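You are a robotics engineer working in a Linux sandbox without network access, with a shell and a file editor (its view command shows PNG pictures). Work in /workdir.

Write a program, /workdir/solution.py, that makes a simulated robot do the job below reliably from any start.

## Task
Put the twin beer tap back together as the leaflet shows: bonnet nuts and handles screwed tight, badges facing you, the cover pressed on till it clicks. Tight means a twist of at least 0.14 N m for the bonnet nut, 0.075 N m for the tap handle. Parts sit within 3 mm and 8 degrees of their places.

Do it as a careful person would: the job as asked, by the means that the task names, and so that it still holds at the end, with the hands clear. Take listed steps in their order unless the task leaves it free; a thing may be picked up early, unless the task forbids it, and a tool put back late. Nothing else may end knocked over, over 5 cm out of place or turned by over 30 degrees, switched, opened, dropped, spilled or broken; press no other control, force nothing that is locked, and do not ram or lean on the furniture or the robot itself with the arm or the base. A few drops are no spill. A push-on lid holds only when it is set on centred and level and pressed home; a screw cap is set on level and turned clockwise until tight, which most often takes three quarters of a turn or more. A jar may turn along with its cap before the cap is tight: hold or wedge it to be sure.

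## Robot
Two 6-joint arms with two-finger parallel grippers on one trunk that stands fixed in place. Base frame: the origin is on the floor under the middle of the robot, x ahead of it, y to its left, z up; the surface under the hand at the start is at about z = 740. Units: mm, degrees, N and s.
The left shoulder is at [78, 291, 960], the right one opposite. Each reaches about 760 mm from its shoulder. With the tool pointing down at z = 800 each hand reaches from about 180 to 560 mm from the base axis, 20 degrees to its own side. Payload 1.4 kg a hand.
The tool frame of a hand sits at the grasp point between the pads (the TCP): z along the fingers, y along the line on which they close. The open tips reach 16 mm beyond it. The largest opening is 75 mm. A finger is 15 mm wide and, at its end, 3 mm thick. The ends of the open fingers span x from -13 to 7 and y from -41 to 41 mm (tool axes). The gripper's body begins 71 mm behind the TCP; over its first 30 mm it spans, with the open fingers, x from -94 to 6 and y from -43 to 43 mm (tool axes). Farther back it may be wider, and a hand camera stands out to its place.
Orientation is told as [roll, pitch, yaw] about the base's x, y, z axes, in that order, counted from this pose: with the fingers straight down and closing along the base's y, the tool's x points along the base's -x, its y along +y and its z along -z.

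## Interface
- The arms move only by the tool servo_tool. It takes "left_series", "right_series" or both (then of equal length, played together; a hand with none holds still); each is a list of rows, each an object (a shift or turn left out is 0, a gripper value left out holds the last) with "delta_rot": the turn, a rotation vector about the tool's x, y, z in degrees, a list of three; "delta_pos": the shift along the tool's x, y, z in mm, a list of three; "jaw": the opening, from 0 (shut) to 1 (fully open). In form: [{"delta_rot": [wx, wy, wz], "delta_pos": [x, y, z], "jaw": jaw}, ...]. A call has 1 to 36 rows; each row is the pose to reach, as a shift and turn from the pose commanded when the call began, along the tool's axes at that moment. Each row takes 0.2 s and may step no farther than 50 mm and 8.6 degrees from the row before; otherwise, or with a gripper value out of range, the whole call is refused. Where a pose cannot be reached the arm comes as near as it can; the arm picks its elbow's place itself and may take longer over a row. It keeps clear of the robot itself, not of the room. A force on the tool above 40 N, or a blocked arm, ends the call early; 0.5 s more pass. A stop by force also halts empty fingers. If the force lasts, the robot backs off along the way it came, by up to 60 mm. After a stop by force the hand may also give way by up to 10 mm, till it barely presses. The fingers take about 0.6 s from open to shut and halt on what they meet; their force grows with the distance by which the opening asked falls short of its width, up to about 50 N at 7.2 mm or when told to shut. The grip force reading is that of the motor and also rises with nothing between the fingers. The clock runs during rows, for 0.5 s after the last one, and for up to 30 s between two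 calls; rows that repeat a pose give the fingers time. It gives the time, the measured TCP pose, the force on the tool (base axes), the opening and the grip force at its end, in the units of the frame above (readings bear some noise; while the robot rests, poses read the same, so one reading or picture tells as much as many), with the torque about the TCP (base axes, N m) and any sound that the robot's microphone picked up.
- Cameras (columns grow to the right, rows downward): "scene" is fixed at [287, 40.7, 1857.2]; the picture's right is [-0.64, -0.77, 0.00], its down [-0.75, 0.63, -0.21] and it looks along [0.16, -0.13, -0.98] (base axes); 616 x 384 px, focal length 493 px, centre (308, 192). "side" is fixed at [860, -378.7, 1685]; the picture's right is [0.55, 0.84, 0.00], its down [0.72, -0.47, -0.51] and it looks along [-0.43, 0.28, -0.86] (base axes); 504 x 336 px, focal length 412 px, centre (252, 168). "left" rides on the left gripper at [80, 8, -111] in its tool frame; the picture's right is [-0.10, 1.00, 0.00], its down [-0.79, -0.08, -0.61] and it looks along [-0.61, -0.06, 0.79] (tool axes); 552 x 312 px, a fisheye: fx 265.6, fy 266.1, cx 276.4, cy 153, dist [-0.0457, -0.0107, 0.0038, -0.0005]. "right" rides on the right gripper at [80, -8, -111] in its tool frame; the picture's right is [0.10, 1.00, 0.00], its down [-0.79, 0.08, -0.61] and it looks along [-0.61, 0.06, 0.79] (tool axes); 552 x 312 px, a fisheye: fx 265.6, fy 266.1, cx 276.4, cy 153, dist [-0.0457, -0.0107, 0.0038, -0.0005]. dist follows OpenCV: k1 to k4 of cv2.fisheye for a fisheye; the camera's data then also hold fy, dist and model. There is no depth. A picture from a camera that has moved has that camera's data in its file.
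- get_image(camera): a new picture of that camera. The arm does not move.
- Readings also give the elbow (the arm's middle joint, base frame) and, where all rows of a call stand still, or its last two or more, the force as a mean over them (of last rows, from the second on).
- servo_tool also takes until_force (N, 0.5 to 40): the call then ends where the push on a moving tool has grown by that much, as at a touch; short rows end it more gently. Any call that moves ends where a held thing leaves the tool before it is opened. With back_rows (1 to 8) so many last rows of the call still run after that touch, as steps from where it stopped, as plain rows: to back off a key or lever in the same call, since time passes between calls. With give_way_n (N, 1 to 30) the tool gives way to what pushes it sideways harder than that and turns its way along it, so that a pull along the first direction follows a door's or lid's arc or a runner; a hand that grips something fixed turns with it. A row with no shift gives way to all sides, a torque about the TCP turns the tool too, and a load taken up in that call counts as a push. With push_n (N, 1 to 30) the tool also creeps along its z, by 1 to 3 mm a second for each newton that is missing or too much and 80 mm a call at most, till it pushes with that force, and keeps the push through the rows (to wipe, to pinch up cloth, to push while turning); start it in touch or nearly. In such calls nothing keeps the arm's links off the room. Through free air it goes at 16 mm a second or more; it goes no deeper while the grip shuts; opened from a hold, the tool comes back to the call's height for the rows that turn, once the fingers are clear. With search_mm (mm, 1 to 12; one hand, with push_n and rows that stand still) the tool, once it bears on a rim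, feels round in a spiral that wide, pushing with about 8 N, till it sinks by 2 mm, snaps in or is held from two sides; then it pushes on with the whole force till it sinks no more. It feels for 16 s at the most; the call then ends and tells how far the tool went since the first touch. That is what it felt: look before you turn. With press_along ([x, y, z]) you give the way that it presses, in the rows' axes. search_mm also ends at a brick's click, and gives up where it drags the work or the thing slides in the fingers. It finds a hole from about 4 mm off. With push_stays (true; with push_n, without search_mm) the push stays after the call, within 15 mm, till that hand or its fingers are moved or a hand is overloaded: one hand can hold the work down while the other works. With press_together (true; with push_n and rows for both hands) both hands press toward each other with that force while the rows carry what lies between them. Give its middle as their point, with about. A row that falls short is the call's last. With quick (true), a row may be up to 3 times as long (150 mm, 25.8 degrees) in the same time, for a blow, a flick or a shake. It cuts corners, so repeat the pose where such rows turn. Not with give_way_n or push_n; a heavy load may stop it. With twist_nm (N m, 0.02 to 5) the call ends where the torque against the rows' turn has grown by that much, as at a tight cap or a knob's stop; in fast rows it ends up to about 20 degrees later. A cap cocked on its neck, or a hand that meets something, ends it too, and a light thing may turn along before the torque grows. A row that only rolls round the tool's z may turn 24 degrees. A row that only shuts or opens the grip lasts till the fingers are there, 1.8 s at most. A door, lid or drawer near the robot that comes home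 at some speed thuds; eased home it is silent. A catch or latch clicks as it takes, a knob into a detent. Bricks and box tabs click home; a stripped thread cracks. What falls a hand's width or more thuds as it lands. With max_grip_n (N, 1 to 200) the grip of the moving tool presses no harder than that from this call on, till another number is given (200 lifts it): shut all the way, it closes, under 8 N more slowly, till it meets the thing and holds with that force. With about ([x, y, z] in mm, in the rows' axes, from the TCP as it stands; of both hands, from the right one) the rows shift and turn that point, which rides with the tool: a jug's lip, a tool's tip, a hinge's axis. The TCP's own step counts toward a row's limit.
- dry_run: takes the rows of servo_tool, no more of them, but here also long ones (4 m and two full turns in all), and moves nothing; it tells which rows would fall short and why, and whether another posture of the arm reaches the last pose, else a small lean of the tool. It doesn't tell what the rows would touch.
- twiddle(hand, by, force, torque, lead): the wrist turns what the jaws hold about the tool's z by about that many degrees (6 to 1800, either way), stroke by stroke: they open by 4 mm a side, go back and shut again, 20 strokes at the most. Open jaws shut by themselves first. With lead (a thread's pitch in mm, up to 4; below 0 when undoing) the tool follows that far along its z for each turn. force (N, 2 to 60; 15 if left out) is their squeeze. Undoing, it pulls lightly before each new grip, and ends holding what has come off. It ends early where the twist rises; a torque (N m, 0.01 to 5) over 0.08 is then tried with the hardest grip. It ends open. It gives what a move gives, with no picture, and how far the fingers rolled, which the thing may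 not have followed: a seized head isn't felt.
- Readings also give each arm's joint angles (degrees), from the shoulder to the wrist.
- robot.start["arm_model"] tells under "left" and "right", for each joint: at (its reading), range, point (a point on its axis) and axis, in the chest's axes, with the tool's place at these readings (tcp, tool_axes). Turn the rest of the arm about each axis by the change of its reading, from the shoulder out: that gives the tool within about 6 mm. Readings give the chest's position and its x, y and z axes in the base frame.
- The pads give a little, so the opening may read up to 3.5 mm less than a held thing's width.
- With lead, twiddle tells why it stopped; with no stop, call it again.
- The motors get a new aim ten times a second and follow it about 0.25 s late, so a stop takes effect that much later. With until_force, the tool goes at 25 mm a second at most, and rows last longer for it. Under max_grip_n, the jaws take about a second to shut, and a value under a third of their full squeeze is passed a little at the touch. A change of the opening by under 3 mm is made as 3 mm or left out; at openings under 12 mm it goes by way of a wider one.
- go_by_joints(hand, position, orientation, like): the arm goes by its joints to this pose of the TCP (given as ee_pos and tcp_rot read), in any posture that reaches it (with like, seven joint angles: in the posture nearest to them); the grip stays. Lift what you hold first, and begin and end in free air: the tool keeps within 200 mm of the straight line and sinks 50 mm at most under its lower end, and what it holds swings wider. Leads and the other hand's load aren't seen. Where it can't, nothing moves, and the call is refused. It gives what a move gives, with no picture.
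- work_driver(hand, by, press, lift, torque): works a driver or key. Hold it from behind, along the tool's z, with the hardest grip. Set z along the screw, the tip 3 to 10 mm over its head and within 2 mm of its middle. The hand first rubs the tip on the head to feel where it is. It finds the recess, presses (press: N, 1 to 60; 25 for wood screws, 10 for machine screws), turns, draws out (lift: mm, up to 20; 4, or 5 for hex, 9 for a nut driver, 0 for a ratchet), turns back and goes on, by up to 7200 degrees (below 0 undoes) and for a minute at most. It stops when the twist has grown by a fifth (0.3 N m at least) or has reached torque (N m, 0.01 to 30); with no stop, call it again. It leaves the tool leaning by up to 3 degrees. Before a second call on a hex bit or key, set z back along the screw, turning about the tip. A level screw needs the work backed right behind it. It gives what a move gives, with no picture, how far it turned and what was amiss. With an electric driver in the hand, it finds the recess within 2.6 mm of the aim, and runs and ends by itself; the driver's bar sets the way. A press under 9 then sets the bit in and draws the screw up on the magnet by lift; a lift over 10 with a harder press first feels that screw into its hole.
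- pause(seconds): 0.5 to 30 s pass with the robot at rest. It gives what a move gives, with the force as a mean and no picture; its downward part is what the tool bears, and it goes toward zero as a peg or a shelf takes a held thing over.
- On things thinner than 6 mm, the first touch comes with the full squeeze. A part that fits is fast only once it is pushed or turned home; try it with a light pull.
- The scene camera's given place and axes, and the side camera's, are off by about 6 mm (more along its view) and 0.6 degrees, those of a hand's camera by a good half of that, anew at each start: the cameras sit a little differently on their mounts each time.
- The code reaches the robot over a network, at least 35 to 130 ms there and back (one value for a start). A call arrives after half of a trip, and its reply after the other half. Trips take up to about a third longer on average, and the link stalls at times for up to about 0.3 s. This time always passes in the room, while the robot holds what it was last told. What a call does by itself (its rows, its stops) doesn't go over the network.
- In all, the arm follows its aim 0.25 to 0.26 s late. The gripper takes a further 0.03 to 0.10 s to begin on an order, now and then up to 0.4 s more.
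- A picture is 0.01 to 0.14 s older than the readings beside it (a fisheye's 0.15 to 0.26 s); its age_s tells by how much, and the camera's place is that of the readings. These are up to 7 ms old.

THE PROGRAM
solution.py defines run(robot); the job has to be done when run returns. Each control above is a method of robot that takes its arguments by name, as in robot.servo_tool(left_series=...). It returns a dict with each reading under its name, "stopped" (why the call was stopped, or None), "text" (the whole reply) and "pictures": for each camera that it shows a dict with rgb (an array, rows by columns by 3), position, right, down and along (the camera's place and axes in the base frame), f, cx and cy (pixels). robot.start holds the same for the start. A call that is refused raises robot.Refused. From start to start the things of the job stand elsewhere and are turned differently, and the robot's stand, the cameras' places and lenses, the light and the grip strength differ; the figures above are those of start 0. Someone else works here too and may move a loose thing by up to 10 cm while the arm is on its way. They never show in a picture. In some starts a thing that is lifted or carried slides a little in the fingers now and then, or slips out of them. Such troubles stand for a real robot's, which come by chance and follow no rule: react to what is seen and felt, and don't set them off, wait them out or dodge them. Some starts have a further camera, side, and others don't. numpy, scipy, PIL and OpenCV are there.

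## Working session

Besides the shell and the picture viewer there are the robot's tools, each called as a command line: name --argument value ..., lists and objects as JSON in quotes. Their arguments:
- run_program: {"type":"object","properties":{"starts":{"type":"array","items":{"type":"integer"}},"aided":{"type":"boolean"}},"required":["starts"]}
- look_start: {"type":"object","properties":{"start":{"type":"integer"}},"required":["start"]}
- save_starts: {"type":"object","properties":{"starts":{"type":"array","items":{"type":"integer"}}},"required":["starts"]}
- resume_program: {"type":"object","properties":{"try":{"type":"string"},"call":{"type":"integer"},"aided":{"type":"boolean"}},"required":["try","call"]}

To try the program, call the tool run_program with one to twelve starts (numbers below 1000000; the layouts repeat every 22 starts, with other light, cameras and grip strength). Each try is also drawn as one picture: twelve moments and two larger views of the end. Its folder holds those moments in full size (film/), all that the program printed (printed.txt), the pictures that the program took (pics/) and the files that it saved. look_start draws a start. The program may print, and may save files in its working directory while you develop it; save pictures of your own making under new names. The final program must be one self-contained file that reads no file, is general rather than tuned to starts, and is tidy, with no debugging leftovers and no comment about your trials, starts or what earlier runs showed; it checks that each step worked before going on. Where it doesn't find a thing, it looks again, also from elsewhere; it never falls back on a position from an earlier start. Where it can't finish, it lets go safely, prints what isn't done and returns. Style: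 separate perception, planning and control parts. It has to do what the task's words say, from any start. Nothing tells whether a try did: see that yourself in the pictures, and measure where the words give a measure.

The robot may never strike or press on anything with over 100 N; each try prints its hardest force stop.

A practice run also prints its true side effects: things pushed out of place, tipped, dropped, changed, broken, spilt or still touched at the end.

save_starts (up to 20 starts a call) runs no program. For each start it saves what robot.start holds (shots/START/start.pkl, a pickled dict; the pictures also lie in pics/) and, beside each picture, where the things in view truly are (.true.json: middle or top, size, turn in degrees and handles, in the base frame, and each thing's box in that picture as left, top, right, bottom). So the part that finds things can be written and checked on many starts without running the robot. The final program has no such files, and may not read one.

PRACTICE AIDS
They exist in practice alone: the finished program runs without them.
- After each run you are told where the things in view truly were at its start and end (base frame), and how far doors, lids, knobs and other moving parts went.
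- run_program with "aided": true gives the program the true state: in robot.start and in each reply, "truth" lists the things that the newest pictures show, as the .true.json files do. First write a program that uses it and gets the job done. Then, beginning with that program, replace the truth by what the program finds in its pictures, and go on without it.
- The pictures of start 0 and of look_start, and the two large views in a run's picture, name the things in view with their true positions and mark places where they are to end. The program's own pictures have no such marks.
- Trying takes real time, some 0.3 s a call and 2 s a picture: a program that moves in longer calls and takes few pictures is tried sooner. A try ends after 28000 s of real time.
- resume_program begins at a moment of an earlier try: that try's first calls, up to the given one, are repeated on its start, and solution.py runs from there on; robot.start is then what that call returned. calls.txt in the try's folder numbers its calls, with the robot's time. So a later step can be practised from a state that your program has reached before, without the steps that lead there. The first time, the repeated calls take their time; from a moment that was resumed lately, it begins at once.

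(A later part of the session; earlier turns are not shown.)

```bash
cd /workdir && cat src/m_paths.py src/n_grasps.py src/p_arm.py
```

```text
# ----------------------------------------------------------------------------
# Planning: clearance and paths
# ----------------------------------------------------------------------------

@lru_cache(maxsize=64)
def finger_balls(width):
    """Balls (x, y, z, radius) in the tool frame that stand for the two fingers."""
    balls = []
    for z in (15.3, 11, 6, 0, -7, -15, -25, -36, -48, -60):
        slope, back, thick = (np.interp(-z, -FINGER_LEVELS[:, 0], FINGER_LEVELS[:, k]) for k in (1, 2, 3))
        radius = min(thick / 2, 17.0 - z)
        for x in np.linspace(slope + radius, back - radius, 3 if z > 5 else 4):
            balls += [(x, s * (width / 2 + thick / 2), z, radius) for s in (1, -1)]
    return np.array(balls)


def palm_balls(side):
    palm = [(x, y, -86, 16) for x in (-80, -56, -32, -8) for y in (-31, 0, 31)]
    back = [(x, y, -120, 24) for x in (-75, -44, -13) for y in (-36, 0, 36)]
    camera = [(x, 8 * sign_of(side), z, r) for x, z, r in ((25, -122, 12), (45, -122, 12), (65, -122, 14), (86, -119, 22))]
    return np.array(palm + back + camera, float)


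def link_balls(joints, side):
    """The tool's pose, and balls in the base frame that stand for the forearm and the wrist."""
    tool, (_, elbow, pitch, yaw) = arm_chain(joints, side)
    balls = [np.r_[elbow + share * (pitch - elbow), 42] for share in (0, 0.25, 0.5, 0.75, 1)]
    return tool, np.array(balls + [np.r_[yaw, 45], np.r_[yaw + 0.5 * (yaw - pitch), 42], np.r_[yaw + 35 * tool.axis, 42]])


def upper_arm_balls(joints, side):
    root, elbow = arm_chain(joints, side)[1][:2]
    return np.array([np.r_[root + share * (elbow - root), 40] for share in (0.3, 0.55, 0.8)])


def placed(balls, pose):
    return np.column_stack([pose(balls[:, :3]), balls[:, 3]])


STAND = Box((-400, -440, 0), (160, 440, 865), None).solids + [
    solid for side in SIDES for solid in rod(72, -100, 55, Pose(shoulder(side)), step=None).solids]


class Room:
    """Everything that one hand has to keep clear of."""

    def __init__(self, solids, balls=np.zeros((0, 4))):
        self.solids, self.balls = Solids(list(solids) + STAND), balls

    def gap(self, balls, table=True):
        """The least distance between these balls and anything in the room."""
        gaps = self.solids.distance(balls[:, :3])
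        if table:
            gaps = np.minimum(gaps, balls[:, 2] - TABLE)
        if len(self.balls):
            between = np.linalg.norm(balls[:, None, :3] - self.balls[:, :3], axis=2) - self.balls[:, 3]
            gaps = np.minimum(gaps, between.min(1))
        return float((gaps - balls[:, 3]).min())


JOINT_LEVERS = np.array([8.0, 8.0, 6.0, 5.0, 4.0, 2.5])


def joint_way(a, b):
    return norm((a - b) * JOINT_LEVERS)


def between(a, b, step):
    count = max(1, math.ceil(joint_way(a, b) / step))
    return [a + (b - a) * (k + 1) / count for k in range(count)]


def find_path(start, goal, gap_at, side, margin=22.0):
    """Joint-space corners from start to goal along which gap_at stays roomy; None if there is no such path."""
    ends = [(joints, gap_at(joints)) for joints in (start, goal)]

    def clear(joints):
        need = min([margin] + [gap - 2 + 0.15 * joint_way(joints, end) for end, gap in ends])
        return gap_at(joints) >= need

    nodes, random = [start, goal], np.random.default_rng(0)
    for end in (start, goal):
        pose = forward(end, side)
        inward = unit((shoulder(side) - pose.p) * [1, 1, 0])
        nodes += [inverse(pose.shifted(UP * up + inward * back), side)
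                  for up, back in ((40, 0), (90, 0), (150, 0), (60, 60), (120, 100), (200, 100), (0, 100))]
    nodes += [start + random.uniform() * (goal - start) + random.normal(0, 1, 6) * [12, 20, 15, 20, 10, 10]
              - [0, 15, 0, 0, 0, 0] for _ in range(40)]
    nodes = nodes[:2] + [joints for joints in nodes[2:] if joint_room(joints) > 3 and clear(joints)]
    cost = np.array([[joint_way(a, b) + 30 for b in nodes] for a in nodes])
    checked = set()
    for _ in range(150):
        route, before = [1], dijkstra(cost, indices=0, return_predecessors=True)[1]
        while route[0] > 0:
            route.insert(0, before[route[0]])
        if route[0] < 0:
            return None
        for a, b in zip(route, route[1:]):
            if (a, b) not in checked and not all(map(clear, between(nodes[a], nodes[b], 20))):
                cost[a, b] = cost[b, a] = np.inf
                break
            checked.add((a, b))
        else:
            return [nodes[k] for k in route]
    return None


def view_pose(mount, target, yaw, lean, distance, upward=14.0):
    """The tool pose from which the hand's camera sees a target beyond the fingertips."""
    sight = mount.R @ [0, -math.sin(math.radians(upward)), math.cos(math.radians(upward))]
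    R = leaning(yaw, lean)
    return Pose(target - R @ (mount.p + distance * sight), R)


# ----------------------------------------------------------------------------
# Planning: grasps
# ----------------------------------------------------------------------------

TIP_PINCH, DEEP_PINCH = np.array([1.5, 0.0, 11.8]), np.array([-1.0, 0.0, 8.0])


class Grasp:
    """The tool's pose in a part's frame, the width that the fingers meet, and how much worse than the best it is."""

    def __init__(self, height, R, width, cost=0.0, pinch=TIP_PINCH):
        self.pose, self.width, self.cost = Pose((0, 0, height), R) @ Pose(-pinch), width, cost


def grasps_of(kind):
    leans = np.arange(-130.0, 131, 10)
    if kind is HANDLE:
        return [Grasp(height, leaning(0, lean), width, cost)
                for height, width, cost in ((11, 16, 0.0), (32, 17.5, 0.6), (50, 20, 0.9)) for lean in leans if abs(lean) > 45]
    if kind is LEVER:
        return [Grasp(52, leaning(spin, lean), 8, lean / 60, DEEP_PINCH) for spin in range(0, 180, 10) for lean in range(0, 71, 10)]
    if kind is BADGE:
        rims = [Grasp(42, rx(roll) @ leaning(0, lean), 50, abs(roll) / 60 + abs(lean) / 90, DEEP_PINCH)
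                for roll in range(-60, 61, 10) for lean in range(-10, 91, 10)]
        faces = [Grasp(42, rx(roll) @ leaning(spin, 0), 8, 0.3 + abs(roll) / 120, DEEP_PINCH + [0, 0, 6])
                 for roll in range(-90, 91, 10) for spin in (90, -90)]
        return rims + faces
    height, pinch = {COVER: (9.3, TIP_PINCH), SEAT_RING: (11, TIP_PINCH), FRICTION_RING: (8.3, TIP_PINCH), NUT: (21, DEEP_PINCH)}[kind]
    return [Grasp(height, leaning(0, lean), 2 * kind.radius, abs(lean) / 60, pinch) for lean in leans]


def symmetries_of(kind, flips):
    """The changes of a part's pose that leave it as it is."""
    spins = [Pose(R=rz(spin)) for spin in range(0, 360, 360 if kind is BADGE else 180 if kind is LEVER else 10)]
    return spins + [Pose((0, 0, kind.height), rx(180)) @ spin for spin in spins if kind.either_way and flips]


GRASPS = {kind: grasps_of(kind) for kind in LOOSE_KINDS + (LEVER, BADGE)}
HAND_CORNERS = np.array([(86, 0, -119), (-85, 45, -80), (-85, -45, -80), (0, 50, -75), (0, -50, -75), (44, 0, -200)])


class Hold:
    """A hand at a part: the tool's pose, the way out from there, the opening on that way, and how awkward it all is."""

    def __init__(self, side, grasp, tool, way, opening, cost):
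        self.side, self.grasp, self.tool, self.way, self.opening, self.cost = side, grasp, tool, way, opening, cost


class Reach:
    """Rates the poses of one hand in a room."""

    def __init__(self, survey, side, room):
        self.survey, self.side, self.room, self.palm = survey, side, room, palm_balls(side)

    def posture(self, tool):
        """How awkward the arm is with the tool like this, leaving the fingers aside; infinite if it cannot be."""
        joints = self.survey.joints_for(self.side, tool)
        if joint_room(joints) < 4:
            return np.inf
        gap = self.room.gap(np.concatenate([placed(self.palm, tool), link_balls(joints, self.side)[1]]))
        if gap < 6:
            return np.inf
        return 5 / joint_room(joints) + 6 / gap + ((joints[4] - 90) / 70) ** 2 + (joints[5] / 130) ** 2

    def finger_gap(self, tool, width):
        return self.room.gap(placed(finger_balls(width), tool))

    def hold(self, grasp, tool, rise, slanting):
        """The best way in and out for this grasp; `slanting` also allows the one along the fingers."""
        cost = self.posture(tool)
        ways = [UP * rise] + [rise * unit(0.4 * UP - tool.axis)] * slanting
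        for extra, way in zip((0.0, 1.0), ways if cost < np.inf else ()):
            line = [tool.shifted(way * share) for share in (0, 0.15, 0.35, 0.6, 1)]
            for slack, price in ((16, 0.0), (8, 1.0)):
                if all(self.finger_gap(pose, grasp.width + slack) > 0.8 for pose in line):
                    worst = max(cost, self.posture(line[-1]), self.posture(line[-2]))
                    if worst < np.inf:
                        return Hold(self.side, grasp, tool, way, grasp.width + slack - 2, worst + extra + price)
        return None

    def holds(self, part, rise, slanting=False, flips=True, grasps=None):
        """For each grasp that works on this part, its best Hold."""
        frames, found = [part.pose @ symmetry for symmetry in symmetries_of(part.kind, flips)], {}
        places, turns = np.array([frame.p for frame in frames]), np.array([frame.R for frame in frames])
        for grasp in GRASPS[part.kind] if grasps is None else grasps:
            corners = places[:, None] + grasp.pose(HAND_CORNERS) @ turns.transpose(0, 2, 1)
            wrist = np.linalg.norm(corners[:, -1] - shoulder(self.side), axis=1)
            likely = np.flatnonzero((corners[..., 2].min(1) > TABLE + 22) & (wrist < 600))
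            rated = sorted((self.posture(frames[k] @ grasp.pose), k) for k in likely)
            options = (self.hold(grasp, frames[k] @ grasp.pose, rise, slanting) for cost, k in rated if cost < np.inf)
            options = list(itertools.islice(filter(None, options), 4))
            if options:
                found[grasp] = min(options, key=lambda hold: hold.cost)
        return found


def cheapest_pair(picks, places, fitting=True):
    """The cost of the best grasp that works at both ends, with its two Holds."""
    pairs = [(picks[grasp].cost + places[grasp].cost + grasp.cost * fitting, picks[grasp], places[grasp])
             for grasp in picks if grasp in places]
    return min(pairs, key=lambda pair: pair[0], default=(np.inf, None, None))


# ----------------------------------------------------------------------------
# Control: one arm
# ----------------------------------------------------------------------------

class Trouble(Exception):
    """A step did not work out."""


class NoWay(Trouble):
    """No free path leads there; nothing has moved."""


class Arm:
    """Moves one arm to true poses, by way of the survey's estimate of its errors."""

    STIFFNESS = np.array([320.0, 320.0, 320.0, 18.0, 17.0, 17.0])

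    def __init__(self, robot, side, survey):
        self.robot, self.side, self.survey = robot, side, survey
        self.read(robot.start)
        self.aim = self.reading
        self.load, self.lag = np.zeros((0, 4)), np.zeros(6)

    def read(self, reply):
        roll, pitch, yaw = reply[self.side + "_tcp_rot"]
        self.reply = reply
        self.reading = Pose(reply[self.side + "_ee_pos"], rz(yaw) @ ry(pitch) @ rx(roll) @ TOOL_DOWN)
        self.joints = inverse(self.reading, self.side)
        self.width = float(reply[self.side + "_grip_width"])
        self.force = np.array(reply[self.side + "_ft_force"], float)
        self.torque = np.array(reply[self.side + "_ft_torque"], float)
        self.survey.moved(self.side, self.joints)

    @property
    def pose(self):
        return self.survey.tool(self.side, self.joints)

    def balls(self, joints=None, width=None):
        """Balls round the arm, the hand and its load when the joints read like this."""
        joints = self.joints if joints is None else joints
        hand = np.concatenate([finger_balls(self.width if width is None else width), palm_balls(self.side), self.load])
        return np.concatenate([placed(hand, self.survey.tool(self.side, joints)), link_balls(joints, self.side)[1]])

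    def body(self):
        return np.concatenate([self.balls(), upper_arm_balls(self.joints, self.side)])

    def send(self, aims, opening=None, **options):
        """Runs through poses as the arm reads them; tells why it stopped early, if it did."""
        count = math.ceil(max(norm(aims[0].p - self.aim.p) / 45, norm(turn_of(aims[0].R @ self.aim.R.T)) / 8))
        aims = [self.aim.toward(aims[0], k / count) for k in range(1, count)] + list(aims)
        rows = [{"delta_pos": self.aim.inv(aim.p).tolist(), "delta_rot": turn_of(self.aim.R.T @ aim.R).tolist()}
                for aim in aims]
        if opening is not None:
            rows[0]["jaw"] = min(1.0, opening / 75.0)
        self.read(self.robot.servo_tool(**{self.side + "_series": rows}, **options))
        stopped = self.reply["stopped"] or ("out of reach" if "out of reach" in self.reply["text"] else None)
        self.aim, self.lag = (self.reading, np.zeros(6)) if stopped else (aims[-1], self.lag)
        trace(self, aims, opening, options)  # DBG
        return stopped

    def travel(self, goal, room, opening=None):
        """Goes through free air to the pose where the joints read `goal`."""
        hand = np.concatenate([finger_balls(max(self.width, opening or 0)), palm_balls(self.side), self.load])

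        def gap_at(joints):
            links = link_balls(joints, self.side)[1]
            return room.gap(np.concatenate([placed(hand, self.survey.tool(self.side, joints)), links]))

        corners = find_path(self.joints, goal, gap_at, self.side)
        if corners is None:
            raise NoWay("there is no free way for the %s hand" % self.side)
        aims, last = [], self.aim
        for a, b in zip(corners, corners[1:]):
            steps = [forward(joints, self.side) for joints in between(a, b, 5)]
            for pose, following in zip(steps, steps[1:] + [None]):
                if following is None or norm(following.p - last.p) > 40 or norm(turn_of(following.R @ last.R.T)) > 7.5:
                    aims.append(last := pose)
        aims.append(last)
        for first in range(0, len(aims), 36):
            if self.send(aims[first:first + 36], opening):
                raise Trouble("the %s hand was stopped on its way" % self.side)

    def joints_for(self, pose):
        joints = self.survey.joints_for(self.side, pose)
        if joint_room(joints) < -1:
            raise Trouble("the %s hand cannot reach that far" % self.side)
        return joints

    def aim_for(self, pose, push=None, point=None):
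        """What to command so that the tool has this pose and, as its joints give, pushes so at a point."""
        joints = self.joints_for(pose)
        if push is not None:
            levers = jacobian(joints, self.side, pose.inv(point))[:3] * math.degrees(1e-3)
            joints = joints + np.degrees(levers.T @ push / self.STIFFNESS)
        return forward(joints - self.lag, self.side)

    def glide(self, pose, step=12.0, opening=None, **options):
        """Goes to a pose in a straight line, by `step` millimetres a row."""
        goal = self.aim_for(pose)
        count = max(norm(goal.p - self.aim.p) / step, norm(turn_of(goal.R @ self.aim.R.T)) / 6, 1)
        count = min(math.ceil(count), 35)
        aims = [self.aim.toward(goal, (k + 1) / count) for k in range(count)]
        return self.send(aims + [goal], opening, **options)

    def move(self, pose, within=2.0, **options):
        """Glides to a pose through free air and makes up for what the joints lag behind."""
        for _ in range(3):
            if self.glide(pose, **options):
                raise Trouble("the %s hand met something" % self.side)
            miss = norm(self.pose.p - pose.p)
            self.lag += (self.joints - inverse(self.aim, self.side) - self.lag) * (1.0 if miss > 5 else 0.5)
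            if miss < within:
                break

    def grip(self, opening, force=200):
        self.send([self.aim] * 2, opening, max_grip_n=force)

    def picture(self):
        picture = Picture(self.side, self.robot.get_image(camera=self.side)["pictures"][self.side])
        picture.joints, picture.width = self.joints, self.width
        self.survey.mounts.setdefault(self.side, self.reading.inv @ picture.given)
        self.survey.place(picture)
        for s in (1, -1):
            corners = [corner for level in FINGER_LEVELS for corner in finger_corners(level, self.width, s)]
            picture.cover(picture.tool(corners), 3)
        picture.cover(picture.tool(grid(np.linspace(-94, 8, 5), np.linspace(-60, 60, 9), -62)), 3)
        return picture
```

```bash
cd /workdir && cat src/q_cell.py src/r_carry.py dev/dbg.py dev/x3.py dev/build.sh dev/log.sh dev/show.py
```

```text
# ----------------------------------------------------------------------------
# Control: both arms in their surroundings, and looking round
# ----------------------------------------------------------------------------

class Cell:
    """The two arms and what is known of the things round them."""

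    def __init__(self, robot):
        self.robot, self.survey = robot, Survey()
        self.arms = {side: Arm(robot, side, self.survey) for side in SIDES}
        self.fixed_cameras = [name for name in robot.start.get("pictures", ["scene"]) if name not in SIDES]
        self.usable, self.pictures, self.parts = [], [], []

    def clutter(self, without=None):
        """The solids of the parts that are not on the tap."""
        return [solid for part in self.parts if part is not without and part.match > 0.55 for solid in part.solids()]

    def other(self, arm):
        return self.arms["left" if arm.side == "right" else "right"]

    def room(self, arm, without=None):
        return Room(self.survey.solids() + self.clutter(without), self.other(arm).body())

    def park(self, arm):
        goal = inverse(Pose((240, 290 * sign_of(arm.side), 1010), TOOL_DOWN), arm.side)
        if joint_way(arm.joints, goal) > 40:
            arm.travel(goal, self.room(arm))

    def picture(self, camera):
        """A new picture in which the robot's own parts are marked as hiding what lies behind them."""
        if camera in SIDES:
            picture = self.arms[camera].picture()
        else:
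            picture = Picture(camera, self.robot.get_image(camera=camera)["pictures"][camera])
            self.survey.place(picture)
        for side in SIDES:
            if side != camera:
                picture.cover_balls(self.arms[side].body())
        return picture

    def view(self, arm, target, turn, lean, distance, blockers=None):
        """Brings a hand's camera to bear on a point and takes a picture; None if the hand cannot go there."""
        yaw = heading(target - shoulder(arm.side)) + turn
        tool = view_pose(self.survey.mounts[arm.side], target, yaw, lean, distance)
        joints = self.survey.joints_for(arm.side, tool)
        if joint_room(joints) < 3 or blockers and blockers.hide([target + 3 * UP], tool(self.survey.mounts[arm.side].p))[0]:
            return None
        room = self.room(arm)
        if room.gap(arm.balls(joints)) < 20:
            return None
        try:
            arm.travel(joints, room)
        except NoWay:
            return None
        return self.picture(arm.side)

    def find_tap(self):
        survey = self.survey
        for arm in self.arms.values():
            self.park(arm)
        self.pictures = [self.picture(camera) for camera in self.fixed_cameras + list(SIDES)]
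        fixed = self.pictures[:-2]
        if not (survey.find_tap(fixed[:1]) or survey.find_tap(self.pictures)):
            raise Trouble("the tap is not in sight")
        for picture in fixed:
            survey.align([picture])
            survey.improve(picture)
        survey.find_others(self.pictures)
        self.stock_boards()

    def stock_boards(self):
        self.parts = [Part(kind, self.survey.pose(side + " board") @ racked(kind, side))
                      for side in SIDES for kind in (LEVER, BADGE) if side + " board" in self.survey.known]

    def calibrate(self, arm):
        """Learns how this arm's readings err, by looking at its fingers and at the tap from several places."""
        survey, tap = self.survey, self.survey.pose("tap")
        shots = []
        for opening in (24, 75):
            arm.grip(opening)
            shots.append((arm.picture(), arm.width))
        survey.mounts[arm.side], fit = find_mount(shots, survey.mounts[arm.side])
        dbg("mount", arm.side, survey.mounts[arm.side].p, fit)  # DBG
        body, board = tap((-40, 0, 60)), tap((-90, 270 * sign_of(arm.side), 0))
        pictures = []
        for target, turn, lean, distance in ((board, 0, 10, 330), (body, 0, 20, 330), (body, 30, 30, 300), (body, -30, 35, 280),
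                                             (body, 0, 45, 260), (body, 0, 10, 260), (board, 0, 35, 250)):
            views = (self.view(arm, target, turn, lean, distance + extra) for extra in (0, 60, 120, 180))
            pictures += itertools.islice(filter(None, views), 1)
        if len(pictures) >= 3 and survey.align(pictures[:4]) > 0.5:
            self.usable.append(arm)
            for picture in pictures:
                survey.improve(picture)
            self.pictures += pictures
        self.park(arm)

    def look_round(self):
        """Finds the tap, calibrates the arms that can reach it, and then finds the boards exactly."""
        survey = self.survey
        self.find_tap()
        for arm in self.arms.values():
            if norm((survey.pose("tap")((NECK_X, 0, 0)) - shoulder(arm.side))[:2]) < 740:
                self.calibrate(arm)
        if not self.usable:
            raise Trouble("neither hand's camera could be matched with the tap")
        blind = [side for side in SIDES if self.arms[side] not in self.usable]
        self.pictures = [picture for picture in self.pictures if picture.name not in blind]
        for picture in self.pictures:
            survey.place(picture)
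        survey.find_others(self.pictures[::2])
        for picture in self.pictures:
            survey.improve(picture, survey.known)
        for picture in self.pictures:
            survey.place(picture)
        self.stock_boards()
        self.take_stock(self.pictures, LOOSE_KINDS)

    def sights(self, pictures):
        hulls = [hull for part in self.parts if part.kind not in LOOSE_KINDS for hull in part.hulls()]
        return [Sight(picture, self.survey, hulls) for picture in pictures]

    def take_stock(self, pictures, kinds, limit=10):
        """Adds the likely places of parts of these kinds to the list."""
        for found in find_parts(self.sights(pictures), self.survey, kinds, limit):
            if not any(part.kind is found.kind and overlap(part, found) for part in self.parts):
                self.parts.append(found)
        dbg("stock", [(p.kind.name[:4], *p.middle.astype(int).tolist(), round(float(p.match), 2)) for p in self.parts])  # DBG

    def close_views(self, part):
        """Pictures of a part from two sides, taken by the nearest hand."""
        arm = min(self.usable, key=lambda arm: norm(part.middle - shoulder(arm.side)))
        self.park(self.other(arm))
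        blockers, pictures = self.room(arm, part).solids, []
        for turns in ((-20, -40, 0, -60), (25, 45, 10, 65)):
            for distance, lean, turn in itertools.product((220, 290, 380), (20, 30, 10, 40, 50, 0), turns):
                picture = self.view(arm, part.middle, turn, lean, distance, blockers)
                if picture:
                    self.survey.improve(picture, self.survey.known, self.clutter())
                    pictures.append(picture)
                    break
        return pictures

    def inspect(self, guess):
        """Looks closely at a guess; gives the part as it truly lies, or None, and the pictures."""
        pictures = self.close_views(guess)
        if guess.kind not in LOOSE_KINDS:
            return guess, pictures
        self.parts.remove(guess)
        if not pictures:
            return None, pictures
        sights = self.sights(pictures)
        part = measure_part(guess.kind, guess.middle, sights, self.survey)
        dbg("inspect", part.kind.name, part.middle, part.tilt, part.match)  # DBG
        if part.match < 0.62:
            return None, pictures
        self.parts = [other for other in self.parts if not overlap(other, part)]
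        for k, other in enumerate(self.parts):
            if other.kind in LOOSE_KINDS and norm(other.middle - part.middle) < 70 + other.kind.height / 2:
                self.parts[k] = measure_part(other.kind, other.middle, sights, self.survey)
        self.parts.append(part)
        return part, pictures


# ----------------------------------------------------------------------------
# Control: taking a part and carrying it
# ----------------------------------------------------------------------------

class Carry:
    """One part on its way, from the grasp to the release."""

    def __init__(self, cell, part, pick):
        self.cell, self.survey, self.arm = cell, cell.survey, cell.arms[pick.side]
        self.part, self.kind, self.pick = part, part.kind, pick
        self.target = self.plan = None

    @property
    def pose(self):
        return self.survey.pose("part")

    def look(self):
        """Takes a picture and fits the part and the fixed things to it; tells how well the part fitted."""
        picture = self.cell.picture(self.arm.side)
        fits = self.survey.improve(picture, self.survey.known + ["part"], self.cell.clutter(self.part))
        snap(picture, self.survey, fits)  # DBG
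        return fits.get("part", 0.0)

    def take(self, pictures):
        """Brings the fingers round the part, checking on the way that it is still there, and lifts it."""
        arm, survey, pick, part = self.arm, self.survey, self.pick, self.part
        frame = pick.tool @ pick.grasp.pose.inv
        if part.kind not in LOOSE_KINDS:
            survey.follow(part.kind.shape, frame, [2, 2, 0.5, 1, 1, 2])
        else:
            survey.follow(part.kind.shape, frame, [3, 3, 0.4, 1, 1, 6] if part.still else [3, 3, 2, 5, 5, 5])
        for picture in pictures:
            survey.improve(picture, ["part"], self.cell.clutter(part))
        self.cell.park(self.cell.other(arm))
        arm.travel(arm.joints_for(pick.tool.shifted(pick.way)), self.cell.room(arm), pick.opening)
        for share in (1.0, 0.4):
            arm.move((self.pose @ pick.grasp.pose).shifted(share * pick.way), within=3)
            if self.look() < 0.4:
                raise Trouble("the %s is no longer where it was" % part.kind.name)
        tool = self.pose @ pick.grasp.pose
        arm.move(tool.shifted(0.1 * pick.way), within=1.0)
        arm.glide(tool, step=3)
        arm.grip(0)
        dbg("gripped", arm.width, pick.grasp.width)  # DBG
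        if not -3.0 < arm.width - pick.grasp.width < 2.5:
            arm.grip(pick.opening)
            arm.glide(tool.shifted(pick.way))
            raise Trouble("the fingers missed the %s" % part.kind.name)
        self.cell.parts.remove(part)
        survey.loosen("part", np.r_[np.abs(tool.R[:, 1]) * 3 + 0.5, [2, 2, 2]])
        survey.hand_over(arm.side)
        ends = np.array([[0, 0, 0], [0, 0, part.kind.height]])
        survey.observe(lambda x: nudged_pose(survey.part_pose, survey.state("part", x))(ends)[:, 1], [0.1, 0.1])
        arm.load = placed(np.array([np.r_[0, 0, z, part.kind.radius + 1] for z in np.linspace(0, part.kind.height, 5)]), survey.held)
        arm.glide(tool.shifted(pick.way))
        self.look()

    def tool_for(self, pose):
        """The pose of the tool that gives the held part this one."""
        held = self.survey.held
        if self.kind not in LOOSE_KINDS:
            return pose @ held.inv
        R = swing(self.plan.tool.R @ held.axis, pose.axis) @ self.plan.tool.R
        return Pose(pose.p - R @ held.p, R)

    def seat(self, rise=0.0, aside=(0, 0)):
        """The place that the part is bound for, or one above or beside it."""
        return (self.survey.pose("tap") @ self.target).shifted(np.r_[aside, rise])

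    @property
    def offset(self):
        """Where the part's foot is, counted from its place."""
        return self.pose.p - self.seat().p

    def bring(self, plan):
        """Carries the part to above the place for which this Hold was planned."""
        self.plan, self.target = plan, self.survey.pose("tap").inv @ plan.tool @ plan.grasp.pose.inv
        self.arm.travel(self.arm.joints_for(self.tool_for(self.seat(plan.way[2]))), self.cell.room(self.arm))
        self.look()

    def station(self, rise, ahead=0.0, tilt=0.0, across=0.0):
        """The part's pose near its place; `ahead` is away from the hand's camera, and a tilt lowers the near edge."""
        onward = unit(-self.plan.tool.R[:, 0] * [1, 1, 0] + self.plan.tool.axis * [1, 1, 0])
        sideways = cross(UP, onward)
        return self.seat(rise, (ahead * onward + across * sideways)[:2]).turned(rotation(-tilt * sideways))

    def hover(self, pose, within=1.2):
        """Holds the part at a pose in free air, looking until the pictures agree."""
        for _ in range(3):
            self.arm.move(self.tool_for(pose))
            self.look()
            if norm((self.pose.p - pose.p) * [1, 1, 0.4]) < within:
                break

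    def stroke(self, keys, **options):
        """Runs through (rows, pose of the part, downward push) in one go."""
        aims = [self.arm.aim]
        for rows, pose, push in keys:
            start, goal = aims[-1], self.arm.aim_for(self.tool_for(pose), -push * UP, pose.p)
            aims += [start.toward(goal, (k + 1) / rows) for k in range(rows)]
        stopped = self.arm.send(aims[1:], **options)
        self.survey.strained(self.arm.side, 2)
        return stopped

    def drag_in(self, entry, tilt=8.0, lead=2.5, sway=3.0):
        """Sets the part down tilted and a little too far, and drags it back, swaying, till its low edge is caught."""
        self.hover(self.station(entry + 5, lead, tilt), 2.0)
        keys = [(4, self.station(entry - 3, lead, tilt), 0.0)]
        for k, share in enumerate(np.minimum(np.arange(1, 9) / 6, 1)):
            keys.append((2, self.station(entry - 3 - share, lead * (1 - 2 * share), tilt, sway * (-1) ** k), 3 * share))
        for k, share in enumerate(np.linspace(1, 0, 7)):
            keys.append((2, self.station(entry - 4, -lead * share, tilt * max(0, 1.2 * share - 0.2), sway * share * (-1) ** k), 3.0))
        self.stroke(keys)

    def work_down(self, rise, sway=2.0, rows=24):
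        """Lowers the part to this height while circling, so that it finds its way past edges."""
        start, keys = self.offset[2], []
        for k in range(1, rows + 1):
            ahead, across, _ = circle(6)[k % 6] * sway * min(1.0, (rows - k) / 6)
            keys.append((1, self.station(start + (rise - start) * min(1.0, 1.5 * k / rows), ahead, 0, across), 0.0))
        self.stroke(keys)

    def release(self):
        """Opens the fingers and draws the hand away."""
        arm, tool = self.arm, self.arm.pose
        self.survey.hand_over(None)
        arm.grip(self.plan.opening)
        arm.load = np.zeros((0, 4))
        arm.glide(tool.shifted(self.plan.way))


# ---- development only ----
import pickle, time, os
_LOG = []
def dbg(*a):
    if not _LOG: _LOG.append(open('log.txt', 'a'))
    print(*[np.round(v, 2).tolist() if isinstance(v, np.ndarray) else round(v, 2) if isinstance(v, float) else v for v in a], file=_LOG[0], flush=True)
TRACE = []
def words(reply):
    return ' / '.join(l for l in reply['text'].split('\n') if l.strip() and not l.startswith(('left_', 'right_', 'time', 'chest', 'left joints allow', 'right joints allow')))
def trace(arm, aims, opening, options):
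    TRACE.append((arm.side, aims[-1].p, aims[-1].R, arm.joints, arm.reply[arm.side + '_joint angles'], arm.force, arm.torque, len(aims)))
    dbg('  send', arm.side[0], len(aims), 'to', arm.pose.p.round(1), 'err', (arm.reading.p - aims[-1].p).round(1), turn_of(arm.reading.R @ aims[-1].R.T).round(1), 'F', arm.force, 'T', arm.torque, 'w', arm.width, arm.reply[arm.side + '_finger_force'], options or '', words(arm.reply))
def pack(p):
    return dict(name=p.name, png=cv2.imencode('.png', p.rgb)[1], data=p.data, camera=(p.camera.p, p.camera.R), joints=p.joints, free=np.packbits(p.free > .5), tool=p.tool and (p.tool.p, p.tool.R), width=getattr(p, 'width', None))
def unpack(d):
    p = Picture(d['name'], dict(d['data'], rgb=cv2.imdecode(d['png'], 1))); p.camera = Pose(*d['camera']); p.joints = d['joints']
    p.free = np.unpackbits(d['free'])[:p.free.size].reshape(p.free.shape).astype(np.float32); p.tool = d['tool'] and Pose(*d['tool']); p.width = d['width']; return p
def pack_survey(S):
    return dict(x=S.x.copy(), covariance=S.covariance.copy(), mounts={s: (m.p, m.R) for s, m in S.mounts.items()}, known=list(S.known), furniture=S.furniture, leaflet=S.leaflet, joints=dict(S.joints))
def unpack_survey(d, S=None):
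    S = S or Survey(); S.x = d['x'].copy(); S.covariance = d['covariance'].copy(); S.mounts = {s: Pose(*m) for s, m in d['mounts'].items()}
    S.known, S.furniture = list(d['known']), d['furniture']; S.joints.update(d['joints']); S.leaflet = d.get('leaflet'); return S
SNAP = [0]
def snap(picture, S, fits, names=('tap', 'part')):
    k = 3; uv = picture.pixels(S.pose('part')((0, 0, 10))); x0, y0 = int(uv[0]) - 55, int(uv[1]) - 60
    M = np.array([[k, 0, -x0 * k + 1], [0, k, -y0 * k + 1]], float)
    im = cv2.warpAffine((255 * (picture.rgb / 255) ** .75).astype(np.uint8), M, (330, 360), flags=cv2.INTER_CUBIC)
    for n, c in zip(names, ((0, 255, 255), (255, 0, 255))):
        pts = S.pose(n)(S.shapes[n].edges(S.pose(n), picture.camera.p)[0])
        for a in picture.pixels(pts) @ M[:, :2].T + M[:, 2]:
            if abs(a).max() < 1e4: cv2.circle(im, tuple(np.round(a).astype(int)), 1 if n == 'part' else 0, c, -1)
    im = np.ascontiguousarray(im[::-1, ::-1]); SNAP[0] += 1
    cv2.putText(im, '%d %s' % (SNAP[0], {n[:1]: round(v, 2) for n, v in fits.items()}), (3, 13), 0, .4, (255, 255, 0), 1, cv2.LINE_AA)
    cv2.imwrite('s_%03d.png' % SNAP[0], im[..., ::-1]); dbg('snap', SNAP[0], fits)
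class Counted:
    def __init__(s, robot, n=0): s._r, s.n, s.start, s.Refused = robot, n, robot.start, robot.Refused
    def __getattr__(s, name):
        def call(**k):
            s.n += 1; r = getattr(s._r, name)(**k)
            if r.get('truth'): s.truth = r['truth']
            return r
        return call
def all_kinds(): return {k.name: k for k in LOOSE_KINDS + (LEVER, BADGE)}
def checkpoint(C, name, extra=None):
    S = C.survey; n = len(TAP.pieces)
    d = dict(n=C.robot.n, survey=pack_survey(S), parts=[(p.kind.name, p.pose.p, p.pose.R, p.match) for p in C.parts], usable=[a.side for a in C.usable], fixed=C.fixed_cameras,
             mounted=[([k.name for k in all_kinds().values() if k.shape is f.shape][0], f.pose.p, f.pose.R) for f in S.shapes['tap'].pieces[n:]],
             arms={s: (a.aim.p, a.aim.R, a.lag) for s, a in C.arms.items()}, extra=extra)
    pickle.dump(d, open('cp_%s.pkl' % name, 'wb')); dbg('CHECKPOINT', name, d['n']); print('cp', name, d['n'])
def restore(robot, path):
    d = pickle.load(open('/workdir/runs/' + path, 'rb')); C = Cell(Counted(robot, d['n'])); S = unpack_survey(d['survey'], C.survey); K = all_kinds()
    C.parts = [Part(K[n], Pose(p, R), m) for n, p, R, m in d['parts']]; C.usable = [C.arms[s] for s in d['usable']]; C.fixed_cameras = d['fixed']
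    for n, p, R in d['mounted']: S.mount(K[n].shape, Pose((p[0], p[1], SEAT_HEIGHTS[K[n]]), R))
    for s, (p, R, lag) in d['arms'].items(): C.arms[s].aim, C.arms[s].lag = Pose(p, R), lag
    C.extra = d['extra']; return C
def fetch(C, kind, side):
    S = C.survey; tap = S.pose('tap')
    while True:
        c = sorted([p for p in C.parts if p.kind is kind], key=lambda p: -p.match)[:2 if side == 'left' and kind is not COVER else 1]
        part, pics = C.inspect(max(c, key=lambda p: tap.inv(p.middle)[1] * sign_of(side)))
        if part: break
    goal = Part(kind, tap @ seat_of(kind, side)); best = []
    for arm in C.usable:
        R = Reach(S, arm.side, Room(S.solids() + C.clutter(part)))
        best.append(cheapest_pair(R.holds(part, 45, kind in LOOSE_KINDS), R.holds(goal, ENTRY_HEIGHTS[kind] - SEAT_HEIGHTS[kind] + 15, flips=False)))
    cost, pick, place = min(best, key=lambda v: v[0]); dbg('plan', cost, pick.side, angle(pick.tool.axis, -UP), angle(place.tool.axis, -UP), pick.opening, pick.way)
    K = Carry(C, part, pick); K.take(pics); K.bring(place); return K
def pack_carry(K):
    S = K.survey; h = K.plan
    return dict(kind=K.kind.name, side=K.arm.side, gi=GRASPS[K.kind].index(h.grasp), tool=(h.tool.p, h.tool.R), way=h.way, opening=h.opening, target=(K.target.p, K.target.R), part=(S.part_pose.p, S.part_pose.R), holder=S.holder, load=K.arm.load)
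def unpack_carry(C):
    d = C.extra; S = C.survey; k = all_kinds()[d['kind']]; h = Hold(d['side'], GRASPS[k][d['gi']], Pose(*d['tool']), d['way'], d['opening'], 0)
    K = Carry(C, Part(k, Pose()), h); K.plan, K.target = h, Pose(*d['target']); S.part_pose, S.holder, S.shapes['part'] = Pose(*d['part']), d['holder'], k.shape; K.arm.load = d['load']; return K

TRUE_NAMES = {'cover': 'manifold cover', 'handle': 'tap handle'}
def true_of(C, kind, near):
    T = [t for t in getattr(C.robot, 'truth', []) if TRUE_NAMES.get(kind.name, kind.name) in t['name']]
    return min(T, key=lambda t: norm(np.array(t['centre']) - near), default={'centre': None})

def rep(K, tag=''):
    C = K.cell; t = true_of(C, K.kind if K.kind is not BADGE else Kind('badge', None, 0, 0), K.pose.p); f = unit((K.station(0, 1).p - K.station(0).p)); B = np.array([f, cross(UP, f), UP])
    mid = K.pose((0, 0, K.kind.height / 2))
    dbg('T', tag, (B @ K.offset).round(1), 'F', (B @ K.arm.force).round(0), 'tilt', round(angle(K.pose.axis, UP)), 'snap', SNAP[0], 'est', mid.round(1), 'true', t['centre'], t.get('size'), 'e-t', t['centre'] and (B @ (mid - t['centre'])).round(1), 'size %.3f' % C.survey.state('part size')[0])
_fetch = fetch
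def fetch(C, kind, side):
    while True:
        try: return _fetch(C, kind, side)
        except Trouble as e:
            dbg('TROUBLE', e); near = C.survey.pose('part').p; C.parts = [p for p in C.parts if not (p.kind is kind and norm(p.pose.p - near) < 30)]
            arm = min(C.usable, key=lambda a: norm(near - shoulder(a.side))); pics = []
            for turn in (-20, 20):
                pics += itertools.islice(filter(None, (C.view(arm, near, turn, l, d) for d in (300, 360) for l in (10, 20, 0, 30))), 1)
            for p in pics: C.survey.improve(p, C.survey.known, C.clutter())
            C.take_stock(pics + [C.picture(c) for c in C.fixed_cameras], [kind])
def run(robot):
    C=restore(robot,'039_start3/cp_l.pkl');S=C.survey;K=unpack_carry(C);a=K.arm
    def rep2(tag):
        t=true_of(C,K.kind,K.pose.p);dbg('T',tag,K.offset.round(1),'F',a.force,'T',a.torque,'w',a.width,'true',t['centre'],{k:v for k,v in t.items() if k not in('name','centre','size','box')})
    K.hover(K.station(13),1.2);rep(K,'hover')
    for r in(5,1):
        K.work_down(r);K.look();rep(K,r)
    checkpoint(C,'m',pack_carry(K))
    now=0
    for k in range(14):
        z=K.offset[2]-1.5;T=K.tool_for(K.seat(z));c=K.seat().p
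        arc=lambda u,v:[a.aim_for(T.turned(rz(t),c)) for t in np.linspace(u,v,max(2,math.ceil(abs(u-v)/7)+1))]
        a.send(arc(now,-40)+arc(-40,-40),0,max_grip_n=12);K.look();rep2(k)
        S.hand_over(None);a.send(arc(-40,40),44);S.hand_over(a.side);now=40
#!/bin/bash
# usage: build.sh experiment.py  -> solution.py
cd /workdir; cat src/[a-y]_*.py dev/dbg.py ${1:-src/z_run.py} > solution.py; python -m py_compile solution.py && wc -l solution.py
#!/bin/bash
# log.sh [run prefix] : log without improve lines
f=$(ls -d /workdir/runs/$1* | tail -1); grep -v -E "^(improve|align|wall|mount|tap |left board|right board|leaflet)" $f/log.txt
from lib import *
# show.py [run prefix|-] [first] [last] [cols]
a=sys.argv[1:]+['-','1','999','4'][len(sys.argv)-1:]
f=sorted(glob.glob('/workdir/runs/'+('' if a[0]=='-' else a[0])+'*'))[-1]
ims=[np.array(Image.open(n)) for n in sorted(glob.glob(f+'/s_*.png')) if (int(n[-7:-4]) in map(int,a[1].split(',')) if ',' in a[1] else int(a[1])<=int(n[-7:-4])<=int(a[2]))][-12:]
sheet(ims,min(int(a[3]),len(ims)),'/workdir/v/a.png')
```

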